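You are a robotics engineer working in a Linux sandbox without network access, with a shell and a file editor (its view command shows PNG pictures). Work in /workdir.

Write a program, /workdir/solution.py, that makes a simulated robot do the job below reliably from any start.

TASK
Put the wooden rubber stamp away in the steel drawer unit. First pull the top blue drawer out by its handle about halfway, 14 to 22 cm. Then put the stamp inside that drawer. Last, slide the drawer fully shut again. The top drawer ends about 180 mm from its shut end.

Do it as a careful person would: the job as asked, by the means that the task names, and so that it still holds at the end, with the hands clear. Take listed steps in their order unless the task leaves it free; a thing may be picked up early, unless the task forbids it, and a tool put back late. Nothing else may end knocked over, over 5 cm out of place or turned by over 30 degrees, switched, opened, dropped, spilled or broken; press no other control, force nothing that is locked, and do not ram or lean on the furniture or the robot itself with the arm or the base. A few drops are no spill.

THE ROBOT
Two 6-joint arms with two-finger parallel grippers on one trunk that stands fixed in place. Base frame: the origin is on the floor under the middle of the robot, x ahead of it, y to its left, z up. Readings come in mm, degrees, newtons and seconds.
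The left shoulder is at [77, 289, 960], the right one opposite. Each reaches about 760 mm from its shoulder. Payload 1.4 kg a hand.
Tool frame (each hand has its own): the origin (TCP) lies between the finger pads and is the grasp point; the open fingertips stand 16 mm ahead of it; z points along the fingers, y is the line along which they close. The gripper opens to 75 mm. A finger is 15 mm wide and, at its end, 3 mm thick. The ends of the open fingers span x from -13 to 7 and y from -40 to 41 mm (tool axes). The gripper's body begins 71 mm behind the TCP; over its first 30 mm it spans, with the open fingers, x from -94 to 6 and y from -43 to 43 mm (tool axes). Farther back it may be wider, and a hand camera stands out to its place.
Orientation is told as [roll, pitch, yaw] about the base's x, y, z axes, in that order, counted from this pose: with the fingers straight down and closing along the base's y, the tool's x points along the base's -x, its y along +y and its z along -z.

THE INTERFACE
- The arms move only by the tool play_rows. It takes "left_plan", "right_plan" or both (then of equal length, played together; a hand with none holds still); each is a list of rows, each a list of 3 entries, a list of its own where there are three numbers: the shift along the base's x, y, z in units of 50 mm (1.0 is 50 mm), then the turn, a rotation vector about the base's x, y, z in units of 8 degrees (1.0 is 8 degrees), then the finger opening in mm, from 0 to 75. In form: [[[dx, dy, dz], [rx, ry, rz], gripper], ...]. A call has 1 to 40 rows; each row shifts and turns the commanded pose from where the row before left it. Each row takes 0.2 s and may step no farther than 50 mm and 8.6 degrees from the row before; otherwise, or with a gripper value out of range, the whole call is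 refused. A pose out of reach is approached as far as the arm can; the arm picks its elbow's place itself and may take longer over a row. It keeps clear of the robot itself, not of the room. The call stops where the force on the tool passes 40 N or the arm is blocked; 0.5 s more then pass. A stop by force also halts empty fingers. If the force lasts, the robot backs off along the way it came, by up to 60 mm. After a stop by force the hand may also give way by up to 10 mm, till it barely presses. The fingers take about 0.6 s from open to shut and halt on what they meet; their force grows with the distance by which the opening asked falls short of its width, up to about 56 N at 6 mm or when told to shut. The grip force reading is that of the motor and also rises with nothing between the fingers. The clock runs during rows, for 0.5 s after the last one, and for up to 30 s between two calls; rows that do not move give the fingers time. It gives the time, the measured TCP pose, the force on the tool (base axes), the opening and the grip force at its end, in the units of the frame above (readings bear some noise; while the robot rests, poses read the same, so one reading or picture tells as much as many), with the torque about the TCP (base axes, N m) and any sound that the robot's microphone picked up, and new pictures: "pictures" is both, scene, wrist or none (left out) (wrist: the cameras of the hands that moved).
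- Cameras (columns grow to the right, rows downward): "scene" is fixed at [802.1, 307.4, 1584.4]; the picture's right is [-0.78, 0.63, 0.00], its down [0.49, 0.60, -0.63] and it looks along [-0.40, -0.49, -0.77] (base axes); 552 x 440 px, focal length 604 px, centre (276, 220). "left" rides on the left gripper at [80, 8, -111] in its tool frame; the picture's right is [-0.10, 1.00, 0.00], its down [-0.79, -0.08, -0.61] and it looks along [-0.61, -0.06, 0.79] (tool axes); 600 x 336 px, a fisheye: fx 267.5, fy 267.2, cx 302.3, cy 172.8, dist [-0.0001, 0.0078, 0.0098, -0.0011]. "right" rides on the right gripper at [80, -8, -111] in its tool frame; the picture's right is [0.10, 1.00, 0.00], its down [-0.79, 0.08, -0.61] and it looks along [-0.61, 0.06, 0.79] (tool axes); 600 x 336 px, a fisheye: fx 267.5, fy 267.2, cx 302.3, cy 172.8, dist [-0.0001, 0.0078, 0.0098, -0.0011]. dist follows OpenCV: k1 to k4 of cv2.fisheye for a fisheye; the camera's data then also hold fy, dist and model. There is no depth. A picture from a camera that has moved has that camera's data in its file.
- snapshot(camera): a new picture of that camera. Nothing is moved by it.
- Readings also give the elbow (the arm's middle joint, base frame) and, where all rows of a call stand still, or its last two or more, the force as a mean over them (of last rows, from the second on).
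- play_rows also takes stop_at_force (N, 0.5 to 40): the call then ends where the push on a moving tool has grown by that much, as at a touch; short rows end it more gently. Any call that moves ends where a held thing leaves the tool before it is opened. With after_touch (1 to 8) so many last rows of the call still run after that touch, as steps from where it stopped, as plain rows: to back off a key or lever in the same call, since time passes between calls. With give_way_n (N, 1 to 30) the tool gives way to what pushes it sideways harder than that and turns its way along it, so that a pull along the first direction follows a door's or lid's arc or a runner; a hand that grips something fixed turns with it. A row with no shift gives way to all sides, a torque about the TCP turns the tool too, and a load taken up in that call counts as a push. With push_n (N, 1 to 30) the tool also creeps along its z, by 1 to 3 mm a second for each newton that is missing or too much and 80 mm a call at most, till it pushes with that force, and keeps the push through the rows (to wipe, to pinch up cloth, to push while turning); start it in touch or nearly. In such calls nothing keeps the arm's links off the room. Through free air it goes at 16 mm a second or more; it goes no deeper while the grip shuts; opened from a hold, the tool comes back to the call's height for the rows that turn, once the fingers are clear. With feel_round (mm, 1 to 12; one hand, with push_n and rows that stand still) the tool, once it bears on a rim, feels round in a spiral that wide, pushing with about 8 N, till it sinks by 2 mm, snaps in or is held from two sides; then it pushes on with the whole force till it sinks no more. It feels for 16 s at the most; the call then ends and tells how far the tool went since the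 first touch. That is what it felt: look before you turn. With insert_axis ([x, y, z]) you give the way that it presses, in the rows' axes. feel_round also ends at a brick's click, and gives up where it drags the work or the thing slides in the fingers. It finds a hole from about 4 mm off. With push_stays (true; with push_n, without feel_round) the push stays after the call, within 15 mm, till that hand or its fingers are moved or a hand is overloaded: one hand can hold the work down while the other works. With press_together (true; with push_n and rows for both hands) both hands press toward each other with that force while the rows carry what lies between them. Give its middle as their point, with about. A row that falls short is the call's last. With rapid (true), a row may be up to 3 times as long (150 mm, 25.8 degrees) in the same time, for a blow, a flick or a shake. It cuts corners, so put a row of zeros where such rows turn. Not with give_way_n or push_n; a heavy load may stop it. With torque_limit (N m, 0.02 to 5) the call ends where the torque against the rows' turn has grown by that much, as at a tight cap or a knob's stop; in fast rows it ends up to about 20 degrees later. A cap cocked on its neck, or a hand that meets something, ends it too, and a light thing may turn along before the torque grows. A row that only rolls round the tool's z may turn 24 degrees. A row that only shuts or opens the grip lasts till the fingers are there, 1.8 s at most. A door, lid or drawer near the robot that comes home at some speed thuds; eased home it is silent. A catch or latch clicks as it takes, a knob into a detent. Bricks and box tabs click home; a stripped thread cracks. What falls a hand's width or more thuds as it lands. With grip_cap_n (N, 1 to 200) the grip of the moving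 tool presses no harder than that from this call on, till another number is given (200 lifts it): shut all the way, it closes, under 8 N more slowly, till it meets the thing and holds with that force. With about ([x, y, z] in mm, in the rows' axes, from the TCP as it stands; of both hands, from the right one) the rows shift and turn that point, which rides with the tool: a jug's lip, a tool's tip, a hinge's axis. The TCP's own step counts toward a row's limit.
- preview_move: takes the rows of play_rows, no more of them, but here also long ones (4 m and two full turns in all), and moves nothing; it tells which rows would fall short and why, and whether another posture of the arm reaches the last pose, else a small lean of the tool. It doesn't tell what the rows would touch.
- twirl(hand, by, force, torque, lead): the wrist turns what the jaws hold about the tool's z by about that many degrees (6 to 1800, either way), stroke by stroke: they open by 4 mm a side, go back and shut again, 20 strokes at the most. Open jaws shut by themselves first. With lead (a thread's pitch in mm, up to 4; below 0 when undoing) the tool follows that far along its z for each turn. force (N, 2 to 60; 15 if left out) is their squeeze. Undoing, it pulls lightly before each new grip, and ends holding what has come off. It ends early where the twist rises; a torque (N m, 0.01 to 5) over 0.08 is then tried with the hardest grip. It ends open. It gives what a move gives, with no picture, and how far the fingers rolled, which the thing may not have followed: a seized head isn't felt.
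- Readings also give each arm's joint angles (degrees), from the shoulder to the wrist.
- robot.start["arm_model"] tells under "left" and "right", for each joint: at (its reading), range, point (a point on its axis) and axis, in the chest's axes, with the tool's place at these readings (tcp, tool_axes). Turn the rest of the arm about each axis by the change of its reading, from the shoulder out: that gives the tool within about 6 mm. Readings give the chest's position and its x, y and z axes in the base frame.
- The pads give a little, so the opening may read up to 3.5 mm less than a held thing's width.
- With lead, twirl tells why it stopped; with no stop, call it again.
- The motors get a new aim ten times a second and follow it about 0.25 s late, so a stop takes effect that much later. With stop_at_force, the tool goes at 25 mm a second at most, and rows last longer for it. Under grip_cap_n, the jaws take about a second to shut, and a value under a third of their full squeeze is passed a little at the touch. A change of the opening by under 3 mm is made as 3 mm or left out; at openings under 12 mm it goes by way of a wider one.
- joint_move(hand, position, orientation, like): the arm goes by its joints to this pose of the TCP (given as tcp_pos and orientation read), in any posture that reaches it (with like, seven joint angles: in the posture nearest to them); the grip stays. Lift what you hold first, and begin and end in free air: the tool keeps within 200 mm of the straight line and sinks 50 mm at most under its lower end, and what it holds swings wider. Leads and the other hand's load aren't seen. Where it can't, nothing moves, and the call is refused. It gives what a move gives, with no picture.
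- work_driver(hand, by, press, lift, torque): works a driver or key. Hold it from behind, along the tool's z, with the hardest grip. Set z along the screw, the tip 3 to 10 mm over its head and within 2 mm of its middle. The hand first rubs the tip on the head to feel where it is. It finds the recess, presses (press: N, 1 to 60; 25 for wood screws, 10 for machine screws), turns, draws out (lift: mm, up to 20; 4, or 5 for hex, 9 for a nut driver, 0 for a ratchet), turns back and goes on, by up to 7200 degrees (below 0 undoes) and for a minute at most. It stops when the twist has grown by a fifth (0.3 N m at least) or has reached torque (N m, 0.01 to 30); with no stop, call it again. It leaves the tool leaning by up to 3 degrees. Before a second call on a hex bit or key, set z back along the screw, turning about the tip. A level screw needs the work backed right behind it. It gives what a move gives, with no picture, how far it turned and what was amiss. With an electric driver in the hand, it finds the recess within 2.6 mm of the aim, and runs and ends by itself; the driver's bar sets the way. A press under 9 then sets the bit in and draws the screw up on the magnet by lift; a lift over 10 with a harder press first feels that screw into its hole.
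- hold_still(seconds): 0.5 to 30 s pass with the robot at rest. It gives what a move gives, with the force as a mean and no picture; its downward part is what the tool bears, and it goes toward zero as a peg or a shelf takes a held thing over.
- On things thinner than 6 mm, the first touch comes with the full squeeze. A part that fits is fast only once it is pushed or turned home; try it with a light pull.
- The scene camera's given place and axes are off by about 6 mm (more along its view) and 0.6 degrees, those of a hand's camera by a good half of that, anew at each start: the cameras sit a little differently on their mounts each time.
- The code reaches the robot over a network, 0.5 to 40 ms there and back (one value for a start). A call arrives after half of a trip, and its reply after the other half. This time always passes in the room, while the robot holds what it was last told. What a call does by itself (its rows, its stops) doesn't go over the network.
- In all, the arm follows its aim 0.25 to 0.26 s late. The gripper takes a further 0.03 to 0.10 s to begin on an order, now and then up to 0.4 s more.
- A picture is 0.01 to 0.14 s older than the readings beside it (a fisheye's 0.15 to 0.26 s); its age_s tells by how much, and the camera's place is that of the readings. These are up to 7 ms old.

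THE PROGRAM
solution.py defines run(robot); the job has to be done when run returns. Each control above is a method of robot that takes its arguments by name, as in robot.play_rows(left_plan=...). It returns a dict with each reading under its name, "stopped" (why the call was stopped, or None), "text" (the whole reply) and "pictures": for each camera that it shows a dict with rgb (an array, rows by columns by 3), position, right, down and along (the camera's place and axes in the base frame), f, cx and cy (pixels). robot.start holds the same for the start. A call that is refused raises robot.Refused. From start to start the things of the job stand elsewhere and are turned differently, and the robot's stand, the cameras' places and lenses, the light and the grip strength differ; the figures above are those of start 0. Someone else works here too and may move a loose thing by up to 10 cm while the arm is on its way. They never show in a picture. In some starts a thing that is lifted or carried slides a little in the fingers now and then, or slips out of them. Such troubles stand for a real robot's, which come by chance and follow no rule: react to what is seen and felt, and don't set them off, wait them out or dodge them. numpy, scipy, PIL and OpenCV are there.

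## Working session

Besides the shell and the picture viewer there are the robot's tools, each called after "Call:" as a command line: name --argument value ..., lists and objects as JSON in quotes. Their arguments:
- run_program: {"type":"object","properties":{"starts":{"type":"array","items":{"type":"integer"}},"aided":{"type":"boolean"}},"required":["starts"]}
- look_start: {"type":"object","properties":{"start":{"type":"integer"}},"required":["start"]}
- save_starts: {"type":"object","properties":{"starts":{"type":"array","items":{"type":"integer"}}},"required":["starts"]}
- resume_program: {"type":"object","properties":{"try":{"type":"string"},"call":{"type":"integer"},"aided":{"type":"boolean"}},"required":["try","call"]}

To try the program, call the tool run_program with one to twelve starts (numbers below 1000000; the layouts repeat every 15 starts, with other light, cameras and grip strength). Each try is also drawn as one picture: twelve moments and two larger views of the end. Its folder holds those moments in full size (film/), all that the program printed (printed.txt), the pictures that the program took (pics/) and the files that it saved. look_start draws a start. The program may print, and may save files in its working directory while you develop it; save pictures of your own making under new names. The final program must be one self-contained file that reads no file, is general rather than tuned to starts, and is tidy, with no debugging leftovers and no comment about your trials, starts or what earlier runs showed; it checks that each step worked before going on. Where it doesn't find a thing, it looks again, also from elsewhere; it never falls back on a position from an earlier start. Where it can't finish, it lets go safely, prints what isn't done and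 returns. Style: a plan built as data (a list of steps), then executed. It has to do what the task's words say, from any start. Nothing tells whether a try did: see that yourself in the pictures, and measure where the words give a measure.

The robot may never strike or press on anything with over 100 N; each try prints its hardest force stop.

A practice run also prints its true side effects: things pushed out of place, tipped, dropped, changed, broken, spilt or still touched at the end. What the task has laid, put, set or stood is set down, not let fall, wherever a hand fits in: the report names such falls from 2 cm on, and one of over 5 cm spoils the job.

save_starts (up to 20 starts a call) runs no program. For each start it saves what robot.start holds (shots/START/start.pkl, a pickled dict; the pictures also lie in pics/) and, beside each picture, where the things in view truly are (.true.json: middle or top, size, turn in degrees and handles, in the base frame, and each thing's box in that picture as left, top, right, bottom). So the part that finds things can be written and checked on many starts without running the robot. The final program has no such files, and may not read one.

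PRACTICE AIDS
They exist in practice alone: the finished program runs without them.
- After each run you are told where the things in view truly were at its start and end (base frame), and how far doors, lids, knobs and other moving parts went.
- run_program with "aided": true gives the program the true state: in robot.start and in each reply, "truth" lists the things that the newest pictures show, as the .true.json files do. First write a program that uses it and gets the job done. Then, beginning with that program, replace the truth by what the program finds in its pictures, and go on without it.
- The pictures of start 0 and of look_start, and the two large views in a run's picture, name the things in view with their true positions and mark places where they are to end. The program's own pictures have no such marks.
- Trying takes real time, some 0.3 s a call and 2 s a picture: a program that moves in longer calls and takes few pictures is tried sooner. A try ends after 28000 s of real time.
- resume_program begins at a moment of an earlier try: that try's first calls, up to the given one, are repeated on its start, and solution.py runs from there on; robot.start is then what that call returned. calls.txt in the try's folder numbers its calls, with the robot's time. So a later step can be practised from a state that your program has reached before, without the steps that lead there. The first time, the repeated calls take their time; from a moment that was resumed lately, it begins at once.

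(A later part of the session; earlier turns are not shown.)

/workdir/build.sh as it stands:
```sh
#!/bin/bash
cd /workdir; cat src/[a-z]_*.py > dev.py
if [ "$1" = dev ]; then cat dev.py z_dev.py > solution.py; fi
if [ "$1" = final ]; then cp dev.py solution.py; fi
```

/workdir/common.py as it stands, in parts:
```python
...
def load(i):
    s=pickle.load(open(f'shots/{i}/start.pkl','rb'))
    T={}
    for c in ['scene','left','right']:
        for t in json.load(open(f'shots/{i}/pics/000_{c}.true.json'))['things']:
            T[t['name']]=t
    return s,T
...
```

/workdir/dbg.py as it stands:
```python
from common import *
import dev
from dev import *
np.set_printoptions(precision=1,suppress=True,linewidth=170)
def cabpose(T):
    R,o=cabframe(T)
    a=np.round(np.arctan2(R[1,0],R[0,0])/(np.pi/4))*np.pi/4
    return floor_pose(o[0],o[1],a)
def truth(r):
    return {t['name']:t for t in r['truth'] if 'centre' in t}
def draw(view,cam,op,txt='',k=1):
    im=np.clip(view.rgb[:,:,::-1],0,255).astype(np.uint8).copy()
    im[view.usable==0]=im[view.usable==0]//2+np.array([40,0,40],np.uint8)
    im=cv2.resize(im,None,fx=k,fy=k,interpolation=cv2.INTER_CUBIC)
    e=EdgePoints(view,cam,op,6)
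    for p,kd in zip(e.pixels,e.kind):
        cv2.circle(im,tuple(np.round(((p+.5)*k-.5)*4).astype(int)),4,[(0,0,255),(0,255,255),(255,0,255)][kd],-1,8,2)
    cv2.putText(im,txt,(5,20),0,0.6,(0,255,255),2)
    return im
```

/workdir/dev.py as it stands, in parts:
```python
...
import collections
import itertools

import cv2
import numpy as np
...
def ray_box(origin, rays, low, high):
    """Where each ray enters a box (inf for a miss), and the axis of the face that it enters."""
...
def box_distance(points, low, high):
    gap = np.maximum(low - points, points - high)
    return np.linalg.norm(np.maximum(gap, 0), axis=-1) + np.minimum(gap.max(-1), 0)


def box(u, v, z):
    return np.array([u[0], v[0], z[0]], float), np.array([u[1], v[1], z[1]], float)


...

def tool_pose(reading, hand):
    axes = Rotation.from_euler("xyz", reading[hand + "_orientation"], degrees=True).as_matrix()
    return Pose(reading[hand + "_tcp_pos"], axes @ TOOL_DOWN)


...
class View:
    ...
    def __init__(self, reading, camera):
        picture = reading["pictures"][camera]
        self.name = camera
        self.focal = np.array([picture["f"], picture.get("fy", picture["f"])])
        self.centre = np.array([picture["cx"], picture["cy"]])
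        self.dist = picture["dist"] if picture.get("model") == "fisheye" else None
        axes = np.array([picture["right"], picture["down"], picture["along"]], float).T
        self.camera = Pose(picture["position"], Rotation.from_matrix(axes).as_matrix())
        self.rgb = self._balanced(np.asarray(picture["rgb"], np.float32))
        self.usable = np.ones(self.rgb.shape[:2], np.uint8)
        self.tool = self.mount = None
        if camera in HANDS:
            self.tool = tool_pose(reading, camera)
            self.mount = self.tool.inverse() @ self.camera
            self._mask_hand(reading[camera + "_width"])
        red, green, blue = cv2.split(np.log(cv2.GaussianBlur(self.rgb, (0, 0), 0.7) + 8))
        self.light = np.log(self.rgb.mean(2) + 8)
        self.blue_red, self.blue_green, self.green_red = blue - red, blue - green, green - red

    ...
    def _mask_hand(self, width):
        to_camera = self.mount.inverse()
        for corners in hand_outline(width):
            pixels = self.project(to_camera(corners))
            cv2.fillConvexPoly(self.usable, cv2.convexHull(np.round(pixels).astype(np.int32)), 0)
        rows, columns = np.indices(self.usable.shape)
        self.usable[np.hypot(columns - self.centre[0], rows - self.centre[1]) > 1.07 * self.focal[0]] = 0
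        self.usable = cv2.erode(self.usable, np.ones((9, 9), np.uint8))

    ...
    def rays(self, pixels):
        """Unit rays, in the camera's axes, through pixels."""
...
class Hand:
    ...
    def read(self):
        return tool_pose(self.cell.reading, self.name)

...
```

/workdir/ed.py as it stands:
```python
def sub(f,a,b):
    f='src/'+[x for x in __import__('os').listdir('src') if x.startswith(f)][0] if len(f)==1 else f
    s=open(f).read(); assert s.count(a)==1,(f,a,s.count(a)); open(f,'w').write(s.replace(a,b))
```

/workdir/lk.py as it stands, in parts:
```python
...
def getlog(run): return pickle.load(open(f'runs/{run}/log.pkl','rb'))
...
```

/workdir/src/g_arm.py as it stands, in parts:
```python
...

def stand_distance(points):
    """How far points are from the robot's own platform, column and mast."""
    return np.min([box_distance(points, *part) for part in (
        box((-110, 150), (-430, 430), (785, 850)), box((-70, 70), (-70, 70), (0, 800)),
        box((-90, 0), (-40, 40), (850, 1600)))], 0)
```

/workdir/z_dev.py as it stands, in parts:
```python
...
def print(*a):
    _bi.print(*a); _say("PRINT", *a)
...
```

```bash
cd /workdir && cat sim.py lk.py off.py ed.py common.py; ls runs
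```

```text
from off import *
import sys
class Sim:
    class Refused(Exception): pass
    def __init__(s,cell,stamp):
        s.c=cell;s.start=cell.reading;s.cmd={h:tool_pose(s.start,h) for h in HANDS};s.w={h:75. for h in HANDS};s.op=0.;s.stamp=stamp;s.held=None;s.bar=None
        s.t=0;s.calls=0;s.worst={};s.phase='';s.maxop=0;s.boxes=cell.clutter.boxes();s.log=[]
    def note(s,k,v,info):
        k=(s.phase,k)
        if k not in s.worst or v<s.worst[k][0]: s.worst[k]=(v,info)
    def play_rows(s,**k):
        h=[x for x in HANDS if x+'_plan' in k][0];H=s.c.hands[HANDS.index(h)];U=s.c.unit;s.calls+=1;s.t+=.5
        for sh,ro,w in k[h+'_plan']:
            assert np.linalg.norm(sh)<=1 and np.linalg.norm(ro)*8<=8.6,(sh,ro)
            p=s.cmd[h]=Pose(s.cmd[h].p+50*np.array(sh),turn(np.radians(8*np.array(ro)))@s.cmd[h].R);s.t+=.2
            t=U.inverse()@p;bar=t.inverse()((s.op,t.p[1],BAR_Z));near=abs(bar[2])<22 and abs(t.p[1])<90
            if w==0 and s.w[h]>0 and s.bar is None and s.held is None:
                if near and abs(bar[1])<s.w[h]/2: s.bar=h
                elif np.linalg.norm(s.stamp.pose.p-t.p)<12: s.held=(h,t.inverse()@s.stamp.pose)
            if w>0 and s.bar==h: s.bar=None
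            if w>0 and s.held and s.held[0]==h:
                s.held=None;s.stamp=s.stamp._replace(in_drawer=s.stamp.pose.p[2]<700)
            s.w[h]=w
            if s.bar==h: s.w[h]=11.5;s.op=max(0,t.p[0]-4)
            elif near and w==34 and abs(bar[1])<40 and t.p[0]>s.op: s.op=max(s.op,t.p[0]-16)
            elif near and w==0 and abs(bar[1])<40:
                s.op=max(0,min(s.op,t.p[0]-4))
                if t.p[0]<4: t=t.shifted((4-t.p[0])*EX)
            if s.held and s.held[0]==h:
                s.w[h]=28;q=t@s.held[1];lo=q(STAMP_POINTS)[:,2].min()
                if lo<FLOOR_Z: t=t.shifted((FLOOR_Z-lo)*EZ);q=t@s.held[1]
                s.stamp=s.stamp._replace(pose=q)
            s.maxop=max(s.maxop,s.op);s.at=getattr(s,'at',dict(s.cmd));s.at[h]=p=U@t
            q,sl=H.arm.solve(p.p,p.R);s.note('joint',float(sl),h)
            pl,li,gr,ra=H.spheres(q,s.w[h]);P=np.concatenate([li,pl+gr]);real=U.inverse()(P)
            s.note('stand',(stand_distance(P)-ra).min(),h)
            O=s.c.partner(H);a,b,c_,d=O.spheres(O.angles(),O.width);s.note('other',((cdist(P,np.vstack([b,a+c_]))-d).min(1)-ra).min(),h)
            n=len(ra)-(3 if H.held is not None else 0)
            for nm,bx in (('unit',unit_boxes(s.op)+well_walls(s.op)),('things',s.boxes)):
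                D=np.array([box_distance(real[:n],*b)-ra[:n] for b in bx]);i=np.unravel_index(D.argmin(),D.shape);s.note(nm,D.min(),(int(i[0]),int(i[1]),t.p.round().tolist()))
        r=dict(s.start);r['stopped']=None
        for g in HANDS:
            p=s.at[g];r[g+'_tcp_pos']=p.p;r[g+'_orientation']=Rotation.from_matrix(p.R@TOOL_DOWN).as_euler('xyz',degrees=True);r[g+'_width']=s.w[g]
        s.log.append((s.phase,h,round(s.t,1),t.p.round().tolist()))
        return r
def floor_add(f,*a):
    P=plane_grid(f.us,f.vs);f.seen[:]=True
    for v,r in((40,30),(-45,27),(-130,24)): f.marks[np.abs(np.hypot(P[...,0]+133,P[...,1]-v)-r)<4]=1
    f.marks[(P[...,0]<-205)&(P[...,1]<50)&(P[...,1]>-140)]=.3
def simulate(i,move=(0,0),rest='standing',yaw=None,verbose=False,inside=None):
    c,T=cell_for(i);st=c.stamp
    R=st.pose.R if yaw is None else turn_deg(EZ,yaw)@RESTS[rest]
    p=st.pose.p+(*move,0);p[2]=TOP_Z-(STAMP_POINTS@R.T)[:,2].min()
    st=st._replace(pose=Pose(p,R),rest=rest);c.stamp=st
    for h in c.hands: h.shift=np.zeros(3);h.twist=np.eye(3)
    S=Sim(c,st);c.robot=S
    def look(hand,slide=0.):
        if slide: c.opening=S.op
        return None,hand.pose()@c.lenses[hand.name].mount,True
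    c.look=look;c.look_for_stamp=lambda:S.stamp;dev.find_stamp=lambda *a:S.stamp;dev.follow_stamp=lambda v,cam,g:(g,.9);DrawerFloor.add=floor_add
    ok=True;t0=time.time()
    for st_,ph in zip(dev.PLAN[1:],('open','stow','shut','park')):
        S.phase=ph
        if inside is not None and ph=='stow':
            p=np.array([*inside,FLOOR_Z-(STAMP_POINTS@R.T)[:,2].min()]);S.stamp=st._replace(pose=Pose(p,R),in_drawer=True)
        if not carry_out(c,st_._replace(tries=1)): ok=False;break
    bad={k:(round(float(v[0])),v[1]) for k,v in S.worst.items() if v[0]<{'joint':4,'stand':25,'other':30,'unit':11,'things':14}[k[1]]}
    print(i,np.round(move),rest,yaw,'OK' if ok else 'FAIL '+ph,'op %.0f'%S.maxop,'t %.0f'%S.t,'cpu %.0f'%(time.time()-t0),S.stamp.pose.p.round(),bad,flush=True)
    if verbose:
        for l in S.log:print(l)
    return S
if __name__=='__main__':
    for i in map(int,sys.argv[1:]): simulate(i)
from dbg import *
import sys
def getlog(run): return pickle.load(open(f'runs/{run}/log.pkl','rb'))
def view_at(L,k):
    j=k
    while L[j][0]=='snapshot': j-=1
    return View({**L[j][2],'pictures':L[k][2]['pictures']},L[k][1]['camera'])
def show(run,ks,wood=False):
    L,E=getlog(run);ims=[]
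    for k in ks:
        v=view_at(L,k);e=[e for e in E if e[0]=='look' and e[1]==k]
        if e:
            e=e[0];cam=Pose(e[3],e[4]);im=draw(v,cam,e[5],f'{run} {k}')
            for s in E:
                if s[0]=='stamp' and s[1]==k and s[3] is not None:
                    for part in STAMP_PARTS:
                        cv2.polylines(im,[cv2.convexHull(v.pixels(cam,Pose(*s[3])(part)).astype(np.int32))],True,(0,255,0),1)
        else: im=np.clip(v.rgb[:,:,::-1],0,255).astype(np.uint8)
        ims.append(im)
        if wood: ims.append(cv2.cvtColor((wood_share(v)*255).astype(np.uint8),cv2.COLOR_GRAY2BGR))
    return ims
if __name__=='__main__':
    ims=[]
    for a in sys.argv[1:]:
        run,ks=a.split(':');w=ks.endswith('w');ims+=show(run,map(int,ks.rstrip('w').split(',')),w)
    cv2.imwrite('t.png',mont(ims,2 if len(ims)<=8 else 3))
from dbg import *
import os,time,copy
class FakeRobot:
    class Refused(Exception): pass
    def __init__(s,start): s.start=start
    def snapshot(s,camera): return s.start
_fu=dev.find_unit
def cell_for(i):
    s,T=load(i);c=Cell(FakeRobot(s));f=f'cache/{i}.pkl';os.makedirs('cache',exist_ok=True)
    def fu(views):
        if not os.path.exists(f):
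            r=_fu(views);pickle.dump(((r[0].p,r[0].R),[(v.name,k.p,k.R,w) for v,k,w in r[1]]),open(f,'wb'))
        a,b=pickle.load(open(f,'rb'));V={v.name:v for v in views}
        return Pose(*a),[(V[n],Pose(p,R),w) for n,p,R,w in b]
    dev.find_unit=fu;dev.find_stamp=find_stamp;survey(c);return c,T
def sub(f,a,b):
    f='src/'+[x for x in __import__('os').listdir('src') if x.startswith(f)][0] if len(f)==1 else f
    s=open(f).read(); assert s.count(a)==1,(f,a,s.count(a)); open(f,'w').write(s.replace(a,b))
import pickle,json,numpy as np,cv2
from mont import mont
def load(i):
    s=pickle.load(open(f'shots/{i}/start.pkl','rb'))
    T={}
    for c in ['scene','left','right']:
        for t in json.load(open(f'shots/{i}/pics/000_{c}.true.json'))['things']:
            T[t['name']]=t
    return s,T
def cabframe(T):
    d=T['top drawer'];u=np.array(d['axis'],float);u/=np.linalg.norm(u)
    h=np.array(d['handles'][0],float)-u*d['now'];z=np.array([0,0,1.])
    R=np.stack([u,np.cross(z,u),z],1)
    return R,np.array([h[0],h[1],0])
def proj(p,P):
    R=np.stack([p['right'],p['down'],p['along']])
    Q=(P-np.array(p['position']))@R.T
    if p.get('model')=='fisheye':
        r=np.hypot(Q[...,0],Q[...,1])+1e-9;th=np.arctan2(r,Q[...,2]);k=p['dist']
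        td=th*(1+k[0]*th**2+k[1]*th**4+k[2]*th**6+k[3]*th**8)
        return np.stack([p['cx']+p['f']*td*Q[...,0]/r,p['cy']+p['fy']*td*Q[...,1]/r],-1)
    return np.stack([p['cx']+p['f']*Q[...,0]/Q[...,2],p['cy']+p['f']*Q[...,1]/Q[...,2]],-1)
def rect(p,P):
    uv=proj(p,P).astype(np.float32)
    return cv2.remap(np.ascontiguousarray(p['rgb'][:,:,::-1]),uv[...,0],uv[...,1],cv2.INTER_CUBIC)
002_start17
003_start6
004_start6
005_start9
006_start9
007_start9
008_start9
009_start0
009_start1
009_start9
010_start10
010_start12
010_start13
010_start2
010_start4
010_start6
```

```bash
cd /workdir && cut -c1-330 runs/010_start6/trace.txt | head -70
```

```text
  UNIT (array([386.4,  82.8,   0. ]), [('scene', np.float64(0.58)), ('left', 1.0), ('right', 1.0)]) err [2.9 0.2] 7.6s
  STAMP scene (array([-103.5,  119.5,  783.5]), 'standing', False, 0.87, 1.0) true [-104.  120.  784.] 0.1s
  plan_pull ['left', -1.0, 18.0, 0.0, 0.0, 90.0] 0.5s
  route 2.8s
4 r t15.2 at [  80.6  532.3 1031.3] lag [ 0.1 -0.1 -0.6] 0.5d F [-2.7  0.   0.9] w 75.0 op 0.0  
  route 0.0s
5 l t18.9 at [ 35.7   1.8 752.5] lag [-2.   1.8  4.5] 0.8d F [-1.6 -0.1  1.2] w 33.8 op 0.0  
6 l t19.7 at [ 35.7   1.8 752.5] lag [-2.   1.8  4.5] 0.8d F [-0.2  0.7  2. ] w 33.8 op 0.0  
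  LOOK 7 True n179 s0.66 op 0.0 true 0.0 shift [ 1.8 -2.9  0.4] twist [2.7 0.9 3.4] 1.0s
8 l t22.6 at [ 24.9  -1.  693.1] lag [2.2 0.8 1.8] 0.6d F [ 2.9 -1.   2.5] w 33.8 op 0.0  
9 l t23.4 at [ 21.5  -0.5 693.8] lag [2.1 0.5 0.4] 0.6d F [ 2.2 -1.3  0.9] w 33.8 op 0.0  
10 l t24.1 at [ 21.5  -0.5 693.8] lag [2.1 0.5 0.4] 0.6d F [ 2.3 -0.8  1.7] w 33.8 op 0.0  
  LOOK 11 True n165 s0.54 op 0.0 true 0.0 shift [ 3.4 -3.5  1.6] twist [2.9 1.4 2.7] 0.6s
12 l t26.3 at [  9.8  -0.2 664.5] lag [2.  0.2 2.4] 0.2d F [ 1.8 -2.   2.6] w 33.8 op 0.0  
13 l t27.1 at [  9.9  -0.3 664.1] lag [2.1 0.1 2. ] 0.2d F [ 2.1 -1.3  3.1] w 33.8 op 0.0  
  LOOK 14 True n155 s0.48 op 0.0 true 0.0 shift [ 3.3 -1.1  1.5] twist [2.4 1.3 3.1] 0.6s
15 l t29.3 at [ -1.5   0.3 631. ] lag [1.6 0.4 3.9] 0.3d F [ 2.2 -2.   1.9] w 33.8 op 0.0  
16 l t30.6 at [ -2.3   1.5 631.2] lag [0.8 1.6 4.1] 0.3d F [ 2.8 -1.3  2.9] w 11.5 op -0.0  
17 l t33.0 at [ 69.1   3.7 631.3] lag [-17.9   3.8   4.2] 3.2d F [-4.8 -1.4 -0.4] w 11.5 op 69.0  
18 l t34.1 at [ 95.    3.3 631.5] lag [-15.7   3.5   4.4] 3.2d F [-5.2 -0.5  0.7] w 11.5 op 94.7  
19 l t35.3 at [ 93.3   2.8 632. ] lag [-1.7 -0.5  0.5] 0.4d F [ 0.2 -0.1 -0.3] w 11.5 op 94.8  
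20 l t36.4 at [ 93.4   2.8 632.1] lag [-1.6 -0.5  0.6] 0.4d F [-0.3  0.4 -0.4] w 33.6 op 94.8  
  plan_hook ['left', -1.0, 0.0, 0.0, 0.0, 164.0] 0.0s
21 l t37.2 at [ 93.4   2.8 632.1] lag [-1.6 -0.5  0.6] 0.4d F [0.  0.5 0.5] w 33.6 op 94.8  
  LOOK 22 True n93 s0.46 op 95.5 true 94.8 shift [-0.8 -3.8 -1.7] twist [2.9 1.2 3.8] 0.5s
23 l t39.5 at [101.6   1.7 632. ] lag [-4.8  1.7  3. ] 1.8d F [ 1.3 -1.2  2.6] w 33.6 op 94.8  
24 l t41.4 at [157.7   3.6 629.1] lag [-17.3   3.6   0.1] 3.6d F [-4.4  0.4 -2.7] w 33.8 op 149.3  
25 l t42.4 at [159.    3.6 629. ] lag [-38.4   3.6  -0. ] 3.6d F [-4.3  1.2 -3. ] w 33.8 op 150.7  ["left hand out of reach, approached as far as the arm can: row 2 (row 2: the arm would meet the robot's body; short by 13.0 mm and 0.0 degrees)"]
26 l t43.1 at [159.1   3.6 629. ] lag [-59.3   3.6  -0. ] 3.6d F [-4.7  0.6 -2.7] w 33.8 op 150.7  ["left hand out of reach, approached as far as the arm can: row 1 (row 1: the arm would meet the robot's body; short by 4.0 mm and 0.0 degrees)"]
27 l t43.9 at [159.1   3.6 629. ] lag [-80.3   3.6  -0. ] 3.6d F [-5.6  1.6 -3.3] w 33.8 op 150.8  ["left hand out of reach, approached as far as the arm can: row 1 (row 1: the arm would meet the robot's body; short by 4.0 mm and 0.0 degrees)"]
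28 l t46.4 at [110.8   1.7 631.7] lag [-48.2  -1.8   2.7] 2.7d F [ 6.4 -1.6  3.7] w 33.6 op 109.3  
29 l t47.4 at [105.3   1.8 631.9] lag [-48.7  -1.7   2.9] 2.7d F [ 4.8 -1.3  3.6] w 33.6 op 103.8  
30 l t48.5 at [104.2   1.3 631. ] lag [-49.8  -2.2   2. ] 2.3d F [4.5 0.6 1.9] w 50.4 op 95.4  
31 l t51.9 at [ 47.    0.3 797.9] lag [-57.2  -1.   -6.2] 0.8d F [-0.5  0.  -2.7] w 50.6 op 87.2  
  plan_view ['left', (array([ 78.8, -86.6, 840. ]), 'z', [0.0, 0.0, -1.0], 'x', [0.5, -0.87, 0.0])] 0.0s
  route 0.0s
32 l t53.9 at [ 16.7 -85.2 837.1] lag [-62.1   1.4  -2.9] 0.4d F [-3.1  1.5 -2.2] w 50.6 op 87.2  
PRINT pull the top drawer half out: the left hand didn't get there (it fell short)
  plan_pull ['right', 1.0, 9.0, 0.0, 0.0, 120.0] 0.5s
  route 0.0s
33 l t58.1 at [  74.4 -366.5 1015.7] lag [ 0.1 -0.9 -1.5] 0.9d F [ 2.1  2.3 -3.6] w 50.6 op 87.2  
  route 3.7s
34 r t68.0 at [152.9   0.6 702.4] lag [-0.6  0.6  4.2] 0.8d F [1.1 5.  2.6] w 34.0 op 87.2  
35 r t68.8 at [152.9   0.5 702.4] lag [-0.6  0.5  4.2] 0.8d F [-0.1  4.4  1.9] w 34.0 op 87.2  
  LOOK 36 False n65 s0.34 op 143.1 true 87.2 shift [ 2.7  5.1 13.1] twist [ 2.5 -0.5 -2.1] 0.9s
37 r t71.2 at [150.5  -0.7 663.5] lag [ 1.8 -0.1  4.1] 0.6d F [1.6 4.8 2.7] w 34.0 op 87.2  
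38 r t72.0 at [150.5  -0.8 663.5] lag [ 1.8 -0.2  4.1] 0.6d F [2.1 4.2 2.2] w 34.0 op 87.2  
  LOOK 39 False n52 s0.29 op 143.1 true 87.2 shift [ 2.7  5.1 13.1] twist [ 2.5 -0.5 -2.1] 0.9s
PRINT pull the top drawer half out: the handle isn't seen
40 r t73.7 at [151.3  -1.4 664.3] lag [ 0.8 -0.6  0.8] 0.1d F [-1.3 -3.7 -2.7] w 34.0 op 87.2  
41 r t74.6 at [153.5   1.1 675.6] lag [-0.3  2.4 -5.3] 0.5d F [-2.4 -4.5 -3.2] w 34.0 op 87.2  
  plan_view ['right', (array([ 78.8,  86.6, 840. ]), 'z', [0.0, 0.0, -1.0], 'x', [0.5, 0.87, 0.0])] 0.0s
  route 3.4s
42 r t81.8 at [ 81.  86. 835.] lag [ 2.2 -0.6 -5. ] 0.8d F [-4.5 -5.8 -1.2] w 34.0 op 87.2  
43 r t82.5 at [ 81.1  86.2 834.9] lag [ 2.3 -0.4 -5.1] 0.8d F [-3.2 -3.1 -0.5] w 34.0 op 87.2  
  LOOK 44 True n109 s0.54 op 128.9 true 87.2 shift [ 9.5 10.9 15.3] twist [ 2.1  1.9 -1.5] 0.9s
  plan_pull ['right', 1.0, 15.0, -10.0, 0.0, 105.0] 0.5s
  route 3.5s
45 r t90.0 at [143.7   6.6 701.4] lag [-2.2 -5.1  5.7] 1.1d F [-0.2  0.8  2.2] w 34.0 op 87.2  
46 r t90.8 at [144.1   7.7 700.8] lag [-1.8 -4.   5.1] 1.0d F [-0.5  0.9  1.9] w 34.0 op 87.2  
  LOOK 47 True n111 s0.50 op 124.7 true 87.2 shift [34.  22.6  5.5] twist [ 2.6  2.7 -2.8] 1.0s
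48 r t93.5 at [134.1   6.5 661.5] lag [-0.6 -3.   4.2] 0.9d F [3.8 5.8 4. ] w 34.0 op 87.2  
49 r t94.2 at [134.1   6.4 661.6] lag [-0.6 -3.1  4.3] 1.0d F [3.2 4.1 2.5] w 34.0 op 87.2  
  LOOK 50 True n98 s0.56 op 124.4 true 87.2 shift [33.1 22.8  5.6] twist [ 2.3  3.5 -2.2] 0.5s
51 r t96.3 at [123.   -0.1 628.9] lag [-1.2 -2.7  4. ] 1.0d F [2.3 3.4 2.8] w 34.0 op 87.2  
52 r t97.5 at [122.7  -0.3 629.3] lag [-1.5 -2.9  4.4] 0.7d F [2.  2.7 3.1] w 10.1 op 87.3  
53 r t98.7 at [119.3   1.1 628.7] lag [14.5 -1.5  3.8] 1.7d F [6.6 5.  5.5] w 10.1 op 85.1  
54 r t99.8 at [ 96.    1.4 628.4] lag [12.2 -1.2  3.5] 1.7d F [6.5 5.3 5.6] w 10.1 op 62.4  
55 r t101.0 at [ 97.1   0.3 629.1] lag [ 1.1 -1.1  0.7] 0.1d F [-0.4 -1.4  0.5] w 10.1 op 62.3  
56 r t102.1 at [ 98.2   0.3 628.8] lag [ 2.2 -1.1  0.4] 0.3d F [ 0.7 -0.4  0.1] w 34.3 op 61.5  
```

View /workdir/start0/pics/000_scene.png

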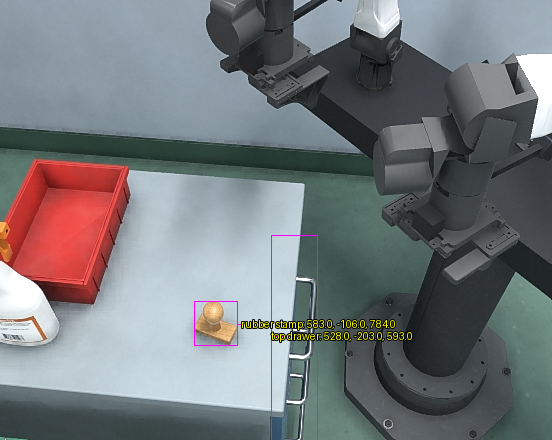

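```bash
cd /workdir && cat > q1.py <<'E'
from lk import *
L,E=getlog('010_start6')
for k in (24,25,26,28):
    n,a,r=L[k]
    print(k,n,[np.round(x[0],3).tolist() for x in a['left_plan']])
    print({x:(y if x not in('truth','pictures') else '..') for x,y in r.items() if not x.startswith(('left_','right_'))})
import glob,re,collections
C=collections.Counter()
for f in glob.glob('runs/*/log.pkl'):
    try: L=pickle.load(open(f,'rb'))[0]
    except Exception as e: print(f,e); continue
    for n,a,r in L:
        if not isinstance(r,dict): continue
        for l in r.get('text','').split('\n'):
            if l and not l.startswith(('left_','right_','chest','clock')): C[re.sub(r'[\d.]+','N',l)[:200]]+=1
for k,v in C.most_common(): print(v,k)
E
OMP_NUM_THREADS=1 python q1.py
```

```text
24 play_rows [[-0.094, -0.0, 0.0], [-0.188, -0.001, 0.0], [-0.269, -0.001, 0.0], [-0.269, -0.001, 0.0], [-0.269, -0.001, 0.0], [-0.188, -0.001, 0.0], [-0.094, -0.0, 0.0]]
{'stopped': None, 'text': "clock: 41.4\nleft_tcp_pos: [228.0, 74.9, 630.8]\nleft_orientation: [2.3, 2.7, -93.6]\nleft_force: [4.4, -0.4, -2.7]\nleft_torque: [0.03, -0.02, -0.03]\nleft_width: 33.8\nleft_grip_force: 1.1\nleft_joint angles: [60.2, 56.0, 0.0, 119.2, 5.9, 93.4, -33.4]\nleft_elbow: [178.0, 93.0, 1107.9]\nright_tcp_pos: [309.3, -445.3, 1017.9]\nright_orientation: [0.0, -14.6, -29.8]\nright_force: [0.9, -0.5, 1.7]\nright_torque: [-0.02, 0.02, -0.03]\nright_width: 75.0\nright_grip_force: 0.0\nright_joint angles: [-30.2, 0.2, 0.0, 94.9, 70.2, 89.9, -0.3]\nright_elbow: [78.0, -310.9, 1224.1]\nleft joints allow a turn about the tool's z of: [0.0, -160.0]\nchest position: [-0.1, -0.1, 960.0]\nchest axes: [[1.0, 0.0, -0.0001], [0.0, 1.0, 0.0], [0.0001, 0.0, 1.0]]", 'clock': 41.4, "left joints allow a turn about the tool's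 z of": [0.0, -160.0], 'chest position': [-0.1, -0.1, 960.0], 'chest axes': [[1.0, 0.0, -0.0001], [0.0, 1.0, 0.0], [0.0001, 0.0, 1.0]], 'truth': '..', 'pictures': '..'}
25 play_rows [[-0.092, -0.0, 0.0], [-0.263, -0.001, 0.0], [-0.092, -0.0, 0.0]]
{'stopped': None, 'text': "clock: 42.4\nleft_tcp_pos: [226.7, 74.9, 630.7]\nleft_orientation: [2.3, 2.6, -93.6]\nleft_force: [4.3, -1.2, -3.0]\nleft_torque: [0.06, 0.0, 0.02]\nleft_width: 33.8\nleft_grip_force: 1.7\nleft_joint angles: [60.5, 55.9, 0.0, 119.4, 5.6, 93.4, -33.2]\nleft_elbow: [177.9, 92.0, 1107.9]\nleft hand out of reach, approached as far as the arm can: row 2 (row 2: the arm would meet the robot's body; short by 13.0 mm and 0.0 degrees)\nright_tcp_pos: [309.3, -445.3, 1017.9]\nright_orientation: [0.0, -14.6, -29.8]\nright_force: [1.5, -0.9, 1.0]\nright_torque: [0.0, 0.05, 0.0]\nright_width: 75.0\nright_grip_force: 0.1\nright_joint angles: [-30.2, 0.2, 0.0, 94.9, 70.2, 89.9, -0.3]\nright_elbow: [78.0, -310.9, 1224.1]\nleft joints allow a turn about the tool's z of: [0.0, -160.0]\nchest position: [0.0, -0.1, 960.0]\nchest axes: [[1.0, 0.0, -0.0001], [0.0, 1.0, 0.0], [0.0001, 0.0, 1.0]]", 'clock': 42.4, 'left hand out of reach, approached as far as the arm can': "row 2 (row 2: the arm would meet the robot's body; short by 13.0 mm and 0.0 degrees)", "left joints allow a turn about the tool's z of": [0.0, -160.0], 'chest position': [0.0, -0.1, 960.0], 'chest axes': [[1.0, 0.0, -0.0001], [0.0, 1.0, 0.0], [0.0001, 0.0, 1.0]], 'truth': '..', 'pictures': '..'}
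26 play_rows [[-0.087, -0.0, 0.0], [-0.248, -0.001, 0.0], [-0.087, -0.0, 0.0]]
{'stopped': None, 'text': "clock: 43.1\nleft_tcp_pos: [226.6, 74.9, 630.7]\nleft_orientation: [2.3, 2.6, -93.6]\nleft_force: [4.7, -0.6, -2.7]\nleft_torque: [0.09, 0.01, 0.01]\nleft_width: 33.8\nleft_grip_force: 2.1\nleft_joint angles: [60.5, 55.9, 0.0, 119.4, 5.6, 93.4, -33.2]\nleft_elbow: [177.9, 92.0, 1107.9]\nleft hand out of reach, approached as far as the arm can: row 1 (row 1: the arm would meet the robot's body; short by 4.0 mm and 0.0 degrees)\nright_tcp_pos: [309.3, -445.3, 1017.9]\nright_orientation: [0.0, -14.6, -29.8]\nright_force: [2.3, -0.3, 0.5]\nright_torque: [0.02, 0.02, -0.06]\nright_width: 75.0\nright_grip_force: 0.1\nright_joint angles: [-30.2, 0.2, 0.0, 95.0, 70.2, 89.9, -0.3]\nright_elbow: [78.0, -310.9, 1224.1]\nleft joints allow a turn about the tool's z of: [0.0, -160.0]\nchest position: [0.0, -0.1, 960.0]\nchest axes: [[1.0, 0.0, -0.0001], [0.0, 1.0, 0.0], [0.0001, 0.0, 1.0]]", 'clock': 43.1, 'left hand out of reach, approached as far as the arm can': "row 1 (row 1: the arm would meet the robot's body; short by 4.0 mm and 0.0 degrees)", "left joints allow a turn about the tool's z of": [0.0, -160.0], 'chest position': [0.0, -0.1, 960.0], 'chest axes': [[1.0, 0.0, -0.0001], [0.0, 1.0, 0.0], [0.0001, 0.0, 1.0]], 'truth': '..', 'pictures': '..'}
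28 play_rows [[0.069, -0.003, -0.0], [0.139, -0.006, -0.0], [0.198, -0.008, -0.0], [0.198, -0.008, -0.0], [0.198, -0.008, -0.0], [0.198, -0.008, -0.0], [0.198, -0.008, -0.0], [0.198, -0.008, -0.0], [0.139, -0.006, -0.0], [0.069, -0.003, -0.0]]
{'stopped': None, 'text': "clock: 46.4\nleft_tcp_pos: [274.8, 76.9, 633.4]\nleft_orientation: [-0.4, 2.9, -93.4]\nleft_force: [-6.4, 1.6, 3.7]\nleft_torque: [-0.11, -0.24, 0.0]\nleft_width: 33.6\nleft_grip_force: 0.2\nleft_joint angles: [52.3, 58.1, 0.0, 110.5, 13.8, 91.6, -41.0]\nleft_elbow: [209.1, 107.1, 1100.0]\nright_tcp_pos: [309.3, -445.3, 1017.9]\nright_orientation: [0.0, -14.6, -29.8]\nright_force: [1.4, -1.4, 0.4]\nright_torque: [-0.04, 0.05, 0.0]\nright_width: 75.0\nright_grip_force: 0.1\nright_joint angles: [-30.2, 0.2, 0.0, 95.0, 70.2, 89.9, -0.3]\nright_elbow: [78.0, -310.9, 1224.1]\nleft joints allow a turn about the tool's z of: [70.0, -170.0]\nchest position: [-0.2, -0.1, 960.0]\nchest axes: [[1.0, 0.0, 0.0001], [0.0, 1.0, 0.0], [-0.0001, 0.0, 1.0]]", 'clock': 46.4, "left joints allow a turn about the tool's z of": [70.0, -170.0], 'chest position': [-0.2, -0.1, 960.0], 'chest axes': [[1.0, 0.0, 0.0001], [0.0, 1.0, 0.0], [-0.0001, 0.0, 1.0]], 'truth': '..', 'pictures': '..'}Traceback (most recent call last):
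  File "/workdir/q1.py", line 12, in <module>
    for n,a,r in L:
        ^^^^^
ValueError: too many values to unpack (expected 3)
```

```bash
cd /workdir && cut -c1-300 runs/010_start13/trace.txt | sed -n '14,50p'; cat dbg.py
```

```text
12 l t26.1 at [ 13.7   3.5 659.8] lag [-0.4  2.9  6.3] 0.6d F [ 3.7 -5.   2.4] w 33.6 op 0.0  
  LOOK 13 True n195 s0.60 op 0.0 true 0.0 shift [ -3.7 -12.6  -0.7] twist [-2.9 -0.2  0.3] 0.7s
14 l t28.3 at [ -0.7  -1.1 628.8] lag [0.5 1.7 5.6] 0.3d F [ 2.8 -2.4  3.3] w 33.6 op 0.0  
15 l t29.4 at [ -2.2  -0.3 629.7] lag [-1.1  2.6  6.5] 0.6d F [ 4.6 -4.5  3.5] w 10.8 op 0.3  
16 l t31.9 at [ 87.6   2.1 629. ] lag [-16.3   4.9   5.8] 2.8d F [-3.4 -0.2  1.5] w 10.8 op 85.0  
17 l t33.1 at [108.    2.6 629.2] lag [-16.1   5.5   6. ] 2.9d F [-4.9  2.8 -0.4] w 10.8 op 104.8  
18 l t34.4 at [106.7   1.5 629.1] lag [-1.3 -1.1 -0.1] 0.3d F [ 0.8 -2.3  2.2] w 10.8 op 104.8  
19 l t35.5 at [106.7   1.6 629.2] lag [-1.3 -1.   0. ] 0.3d F [ 0.2 -2.4  1. ] w 33.9 op 104.8  
  plan_hook ['left', -1.0, 6.0, 0.0, 0.0, 180.0] 0.0s
20 l t36.3 at [106.7   1.6 629.2] lag [-1.3 -1.   0. ] 0.3d F [ 0.4 -1.8  0.2] w 33.9 op 104.8  
  LOOK 21 True n142 s0.59 op 108.4 true 104.8 shift [ -4.3 -15.5  -0.4] twist [-2.8  0.9  0.2] 0.5s
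22 l t38.7 at [117.7   2.7 632.3] lag [-1.4  2.7  4.4] 0.6d F [ 3.8 -4.3  2.8] w 33.9 op 104.8  
23 l t40.9 at [170.1   3.8 628.2] lag [-20.6   3.8   0.3] 3.5d F [-6.   6.9 -4.3] w 34.3 op 151.8  
24 l t42.0 at [186.5   3.6 628.2] lag [-30.1   3.6   0.3] 3.6d F [-5.9  4.5 -2.5] w 34.3 op 167.8  ["left hand out of reach, approached as far as the arm can: row 3 (row 3: the arm would meet the robot's body; short by 6.0 mm and 0.0 degrees)"]
25 l t42.7 at [186.5   3.5 628.2] lag [-39.6   3.5   0.3] 3.6d F [-5.4  3.2 -2.2] w 34.3 op 167.8  ["left hand out of reach, approached as far as the arm can: row 1 (row 1: the arm would meet the robot's body; short by 10.0 mm and 0.0 degrees)"]
26 l t43.5 at [186.6   3.5 628.2] lag [-49.1   3.5   0.3] 3.6d F [-5.4  4.  -2.6] w 34.3 op 167.9  ["left hand out of reach, approached as far as the arm can: row 1 (row 1: the arm would meet the robot's body; short by 10.0 mm and 0.0 degrees)"]
27 l t45.4 at [169.2   3.3 631.9] lag [-17.4  -0.1   3.7] 1.4d F [ 5.3 -4.1  3.9] w 33.6 op 166.9  
28 l t46.1 at [166.6   3.2 632.1] lag [-15.   -0.3   3.9] 1.8d F [ 5.6 -3.7  3.6] w 33.6 op 163.8  
29 l t47.9 at [159.7  -1.7 670. ] lag [-13.7  -4.7 -12.1] 2.6d F [ 0.7  6.  -5.3] w 33.6 op 157.9  
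  plan_view ['left', (array([ 92.5, -86.6, 840. ]), 'z', [0.0, 0.0, -1.0], 'x', [0.5, -0.87, 0.0])] 0.0s
  route 3.3s
30 l t54.1 at [ 66.2 -88.4 831.1] lag [-26.3  -1.8  -8.9] 1.5d F [-0.1  0.  -2.4] w 33.9 op 157.6  
PRINT pull the top drawer half out: the left hand didn't get there (it fell short)
  plan_pull ['left', -1.0, 9.0, 0.0, 0.0, 180.0] 0.5s
  route 0.0s
31 l t56.8 at [185.4   4.2 764. ] lag [-4.3  4.2 11.5] 2.1d F [-1.1  1.3  0.7] w 33.9 op 157.6  
32 l t57.5 at [185.6   4.2 763.9] lag [-4.1  4.2 11.4] 2.0d F [-1.5  2.2  0.1] w 33.9 op 157.6  
  LOOK 33 True n143 s0.67 op 166.8 true 157.6 shift [  2.4 -19.5   0.6] twist [-4.3  2.   1.4] 1.0s
34 l t60.4 at [178.   -1.1 702.4] lag [-2.9  2.4 14. ] 1.6d F [ 3.6 -5.   3.3] w 33.9 op 157.6  
35 l t61.1 at [177.9  -1.  702.5] lag [-3.   2.5 14.1] 1.6d F [ 2.5 -2.8  2.2] w 33.9 op 157.6  
  LOOK 36 True n109 s0.58 op 166.6 true 157.6 shift [  1.5 -19.7  -0.8] twist [-4.2  2.   0.8] 0.6s
37 l t63.2 at [172.8  -0.5 666.5] lag [-1.1  1.5 13.4] 1.2d F [ 3.2 -4.5  3.3] w 33.9 op 157.6  
38 l t64.0 at [172.8  -0.4 666.6] lag [-1.1  1.6 13.5] 1.3d F [ 2.8 -4.   3.2] w 33.9 op 157.6  
  LOOK 39 True n102 s0.57 op 167.0 true 157.6 shift [  0.4 -13.9  -2.4] twist [-3.7  2.2  0.7] 0.5s
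40 l t66.0 at [166.4   0.1 630.4] lag [-1.1  1.4 12.2] 1.5d F [ 1.7 -4.   3.1] w 33.9 op 157.6  
41 l t67.1 at [165.2   0.7 630.9] lag [-2.3  2.  12.7] 1.6d F [ 3.3 -4.2  3.7] w 11.5 op 157.8  
42 l t67.9 at [168.1   2.7 631. ] lag [-12.3   4.   12.8] 2.1d F [-5.6  4.3 -0.1] w 11.5 op 157.8  
from common import *
import dev
from dev import *
np.set_printoptions(precision=1,suppress=True,linewidth=170)
def cabpose(T):
    R,o=cabframe(T)
    a=np.round(np.arctan2(R[1,0],R[0,0])/(np.pi/4))*np.pi/4
    return floor_pose(o[0],o[1],a)
def truth(r):
    return {t['name']:t for t in r['truth'] if 'centre' in t}
def draw(view,cam,op,txt='',k=1):
    im=np.clip(view.rgb[:,:,::-1],0,255).astype(np.uint8).copy()
    im[view.usable==0]=im[view.usable==0]//2+np.array([40,0,40],np.uint8)
    im=cv2.resize(im,None,fx=k,fy=k,interpolation=cv2.INTER_CUBIC)
    e=EdgePoints(view,cam,op,6)
    for p,kd in zip(e.pixels,e.kind):
        cv2.circle(im,tuple(np.round(((p+.5)*k-.5)*4).astype(int)),4,[(0,0,255),(0,255,255),(255,0,255)][kd],-1,8,2)
    cv2.putText(im,txt,(5,20),0,0.6,(0,255,255),2)
    return im
```

```bash
cd /workdir && cut -c1-260 runs/010_start4/trace.txt | sed -n '14,62p'; OMP_NUM_THREADS=1 python lk.py 010_start4:20,24,27,46,49 010_start6:44
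```

```text
12 l t22.1 at [ -3.9  -0.4 629.5] lag [-2.2 -2.6  6.1] 0.5d F [3.6 2.4 3.1] w 10.3 op 0.0  
13 l t25.7 at [171.9  -3.8 624.1] lag [-6.5 -5.9  0.7] 1.7d F [-5.2 -2.5 -0.5] w 10.3 op 172.6  
14 l t26.4 at [180.8  -3.9 623.7] lag [-6.9 -6.1  0.3] 1.7d F [-5.4 -3.8 -3.4] w 10.3 op 181.1  
15 l t27.1 at [180.9  -3.5 623.4] lag [ 0.1  0.4 -0.3] 0.2d F [-0.9 -0.8 -0.3] w 10.3 op 181.7  
16 l t28.3 at [180.8  -3.3 623.3] lag [-0.   0.6 -0.4] 0.1d F [-0.5 -0.7 -1. ] w 34.4 op 181.7  
17 l t30.0 at [222.    0.1 654.2] lag [ 0.1  2.1 -5.4] 0.7d F [-1.1 -0.6 -2.6] w 34.4 op 181.7  
  plan_view ['left', (array([ 95.4,  83.7, 840. ]), 'z', [-0.13, -0.22, -0.97], 'x', [0.48, 0.84, -0.26])] 0.0s
  route 3.1s
18 l t37.5 at [ 94.2  84.2 844.2] lag [-1.1  0.5  4.2] 0.7d F [10.9  3.2 -0.8] w 34.4 op 181.7  
19 l t38.2 at [ 94.2  84.3 844.4] lag [-1.1  0.6  4.4] 0.6d F [5.  1.3 0.1] w 34.4 op 181.7  
  LOOK 20 False n57 s0.24 op 179.6 true 181.7 shift [14.8  0.4  3.5] twist [-0.2  0.7 -1.8] 0.9s
  plan_view ['right', (array([ 29.7,  98.5, 880. ]), 'z', [0.0, 0.0, -1.0], 'x', [-0.17, 0.98, 0.0])] 0.0s
  route 0.0s
21 l t44.9 at [ 700.2  -24.3 1021.7] lag [ 1.1 -2.  -0.6] 0.4d F [ 0.2 -3.3  1.3] w 34.4 op 181.7  
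  route 0.0s
22 r t48.0 at [ 30.   97.1 880.4] lag [ 0.3 -1.4  0.4] 0.3d F [ 1.5 -2.6  0.6] w 75.0 op 181.7  
23 r t48.8 at [ 29.6  97.7 880.1] lag [-0.1 -0.8  0.1] 0.3d F [ 0.2 -2.3  0.6] w 75.0 op 181.7  
  LOOK 24 False n40 s0.36 op 179.6 true 181.7 shift [0. 0. 0.] twist [0. 0. 0.] 0.7s
  plan_view ['right', (array([ 73.1, 147.7, 930. ]), 'z', [0.0, 0.0, -1.0], 'x', [0.17, 0.98, 0.0])] 0.0s
  route 0.0s
25 r t51.4 at [ 73.2 148.8 927.8] lag [ 0.1  1.1 -2.2] 0.5d F [-0.9 -0.9 -2. ] w 75.0 op 181.7  
26 r t52.1 at [ 73.2 148.8 927.8] lag [ 0.1  1.1 -2.2] 0.4d F [-0.8 -0.7 -2. ] w 75.0 op 181.7  
  LOOK 27 False n40 s0.24 op 179.6 true 181.7 shift [0. 0. 0.] twist [0. 0. 0.] 0.7s
  plan_pull ['left', 1.0, 48.0, 0.0, 0.0, 180.0] 0.7s
  route 0.0s
28 r t56.9 at [-202.1  -29.6 1017.5] lag [ 2.5  1.3 -1.3] 0.3d F [ 2.3  2.6 -3.5] w 75.0 op 181.7  
  route 0.0s
29 l t62.5 at [229.4  -4.  679.6] lag [-0.1 -4.   2.8] 0.9d F [ 0.1 -1.   1.1] w 34.4 op 181.7  
30 l t63.2 at [229.4  -3.9 679.6] lag [-0.1 -3.9  2.8] 0.9d F [ 0.6 -0.8  1.5] w 34.4 op 181.7  
  LOOK 31 True n179 s0.75 op 182.4 true 181.7 shift [14.6  2.9 11.9] twist [-0.5  1.6 -1.2] 1.0s
32 l t65.7 at [206.2   3.2 654.6] lag [-0.1 -0.7  3.9] 0.7d F [ 1.4 -0.1  3. ] w 34.4 op 181.7  
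33 l t66.5 at [206.1   3.2 654.6] lag [-0.2 -0.7  3.9] 0.7d F [1.  0.3 2.3] w 34.4 op 181.7  
  LOOK 34 True n182 s0.79 op 185.6 true 181.7 shift [17.5  2.2 10.4] twist [-0.4  1.9 -1.2] 0.5s
35 l t68.5 at [182.3  -2.2 631.6] lag [-1.3 -2.9  5.6] 0.7d F [4.1 1.7 4.3] w 34.4 op 181.1  
36 l t69.2 at [183.4   1.1 628.3] lag [-1.  -1.3  3.6] 0.6d F [1.3 0.8 3.2] w 34.4 op 181.1  
37 l t70.4 at [181.7  -0.1 629.4] lag [-2.8 -2.5  4.7] 0.7d F [ 0.7 -0.2  3.6] w 10.2 op 181.1  
38 l t71.1 at [181.4   0.  629.3] lag [ 2.5 -2.4  4.6] 0.7d F [4.2 1.7 5.3] w 10.2 op 181.1  
39 l t71.8 at [171.6   0.2 629.9] lag [ 3.  -2.2  5.2] 0.7d F [7.2 3.4 6.8] w 10.2 op 171.2  
40 l t72.6 at [171.9  -0.8 630.3] lag [ 0.3 -1.   0.4] 0.1d F [ 0.  -0.2 -2.3] w 10.2 op 171.1  
41 l t73.7 at [172.2  -0.5 629.8] lag [ 0.6 -0.7 -0.1] 0.1d F [ 0.3 -1.7 -0.6] w 34.2 op 171.1  
42 l t75.4 at [214.9   1.9 664. ] lag [-0.5  2.4 -4. ] 0.5d F [-1.6 -0.1 -3.9] w 34.2 op 171.0  
  plan_view ['right', (array([ 30.1,  98.5, 880. ]), 'z', [0.0, 0.0, -1.0], 'x', [-0.17, 0.98, 0.0])] 0.0s
  route 0.0s
43 l t81.3 at [ 699.6  -20.3 1024.4] lag [-2.2  0.2 -4.8] 0.9d F [ 0.3  1.1 -3. ] w 34.2 op 171.0  
  route 0.0s
44 r t84.4 at [ 30.6  95.9 880.3] lag [ 0.5 -2.6  0.3] 0.4d F [ 0.4 -2.5  0.8] w 75.0 op 171.0  
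45 r t85.1 at [ 30.6  95.9 880.3] lag [ 0.5 -2.6  0.3] 0.4d F [-0.2 -1.6  1. ] w 75.0 op 171.0  
  LOOK 46 False n44 s0.36 op 180.5 true 171.0 shift [0. 0. 0.] twist [0. 0. 0.] 0.7s
  plan_view ['right', (array([ 97.5,  86.6, 880. ]), 'z', [0.0, 0.0, -1.0], 'x', [0.5, 0.87, 0.0])] 0.0s
```

View /workdir/t.png

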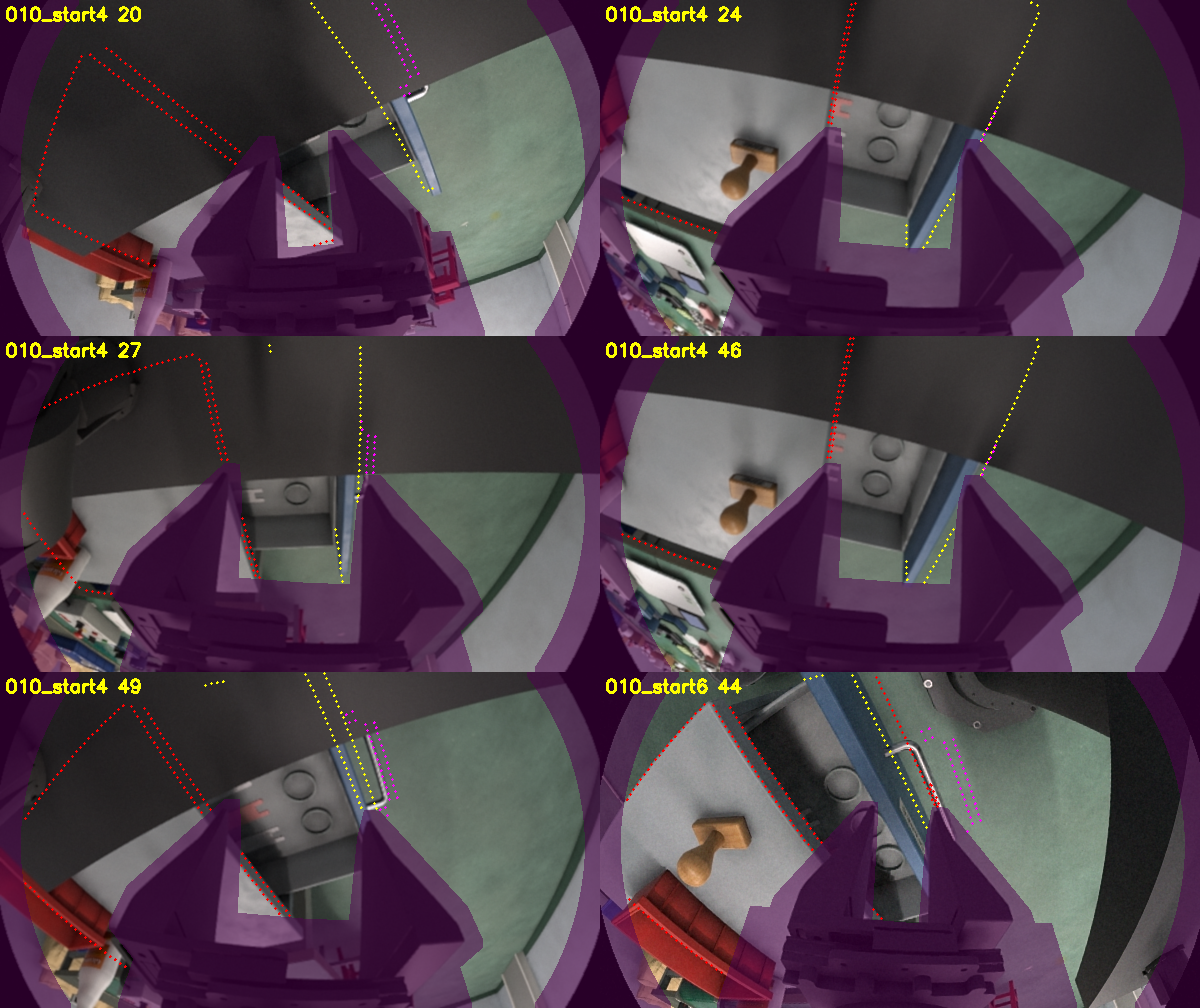

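```bash
cd /workdir && cat > e1.py <<'E'
from ed import sub
sub('a','import itertools\n','import itertools\nimport re\n')
sub('a','''def tool_pose(reading, hand):''','''PLATFORM = box((-110, 150), (-430, 430), (785, 850))
STAND = [PLATFORM, box((-70, 70), (-70, 70), (0, 800)), box((-90, 0), (-40, 40), (850, 1600))]


def stand_distance(points):
    """How far points of the base frame are from the robot's own platform, column and mast."""
    return np.min([box_distance(points, *part) for part in STAND], 0)


def behind_platform(origin, rays):
    return np.isfinite(ray_box(origin, rays, PLATFORM[0] - 8, PLATFORM[1] + 8)[0])


def tool_pose(reading, hand):''')
s=open('src/g_arm.py').read()
i=s.index('\n\ndef stand_distance');open('src/g_arm.py','w').write(s[:i]+'\n\n')
sub('b','''        self.usable = np.ones(self.rgb.shape[:2], np.uint8)
''','''        self.usable = np.ones(self.rgb.shape[:2], np.uint8)
        self.pixel_grid = np.dstack(np.indices(self.usable.shape)[::-1])
''')
sub('b','''        red, green, blue =''','''        self.usable[behind_platform(self.camera.p, self.rays(self.pixel_grid) @ self.camera.R.T)] = 0
        red, green, blue =''')
sub('b','''        rows, columns = np.indices(self.usable.shape)
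        self.usable[np.hypot(columns - self.centre[0], rows - self.centre[1]) > 1.07 * self.focal[0]] = 0
''','''        self.usable[np.linalg.norm(self.pixel_grid - self.centre, axis=-1) > 1.07 * self.focal[0]] = 0
''')
E
python e1.py && ./build.sh && tail -5 src/g_arm.py && OMP_NUM_THREADS=1 python lk.py 010_start4:20,24,27,49 010_start6:44,22
```

```text
    ramp = [speed for speed in (0.35, 0.7) if rows > 2 * speed + 0.5]
    speeds = np.array(ramp + [1.0] * max(int(np.ceil(rows - 2 * sum(ramp))), 0 if ramp else 1) + ramp[::-1])
    return np.cumsum(speeds) / speeds.sum()
```

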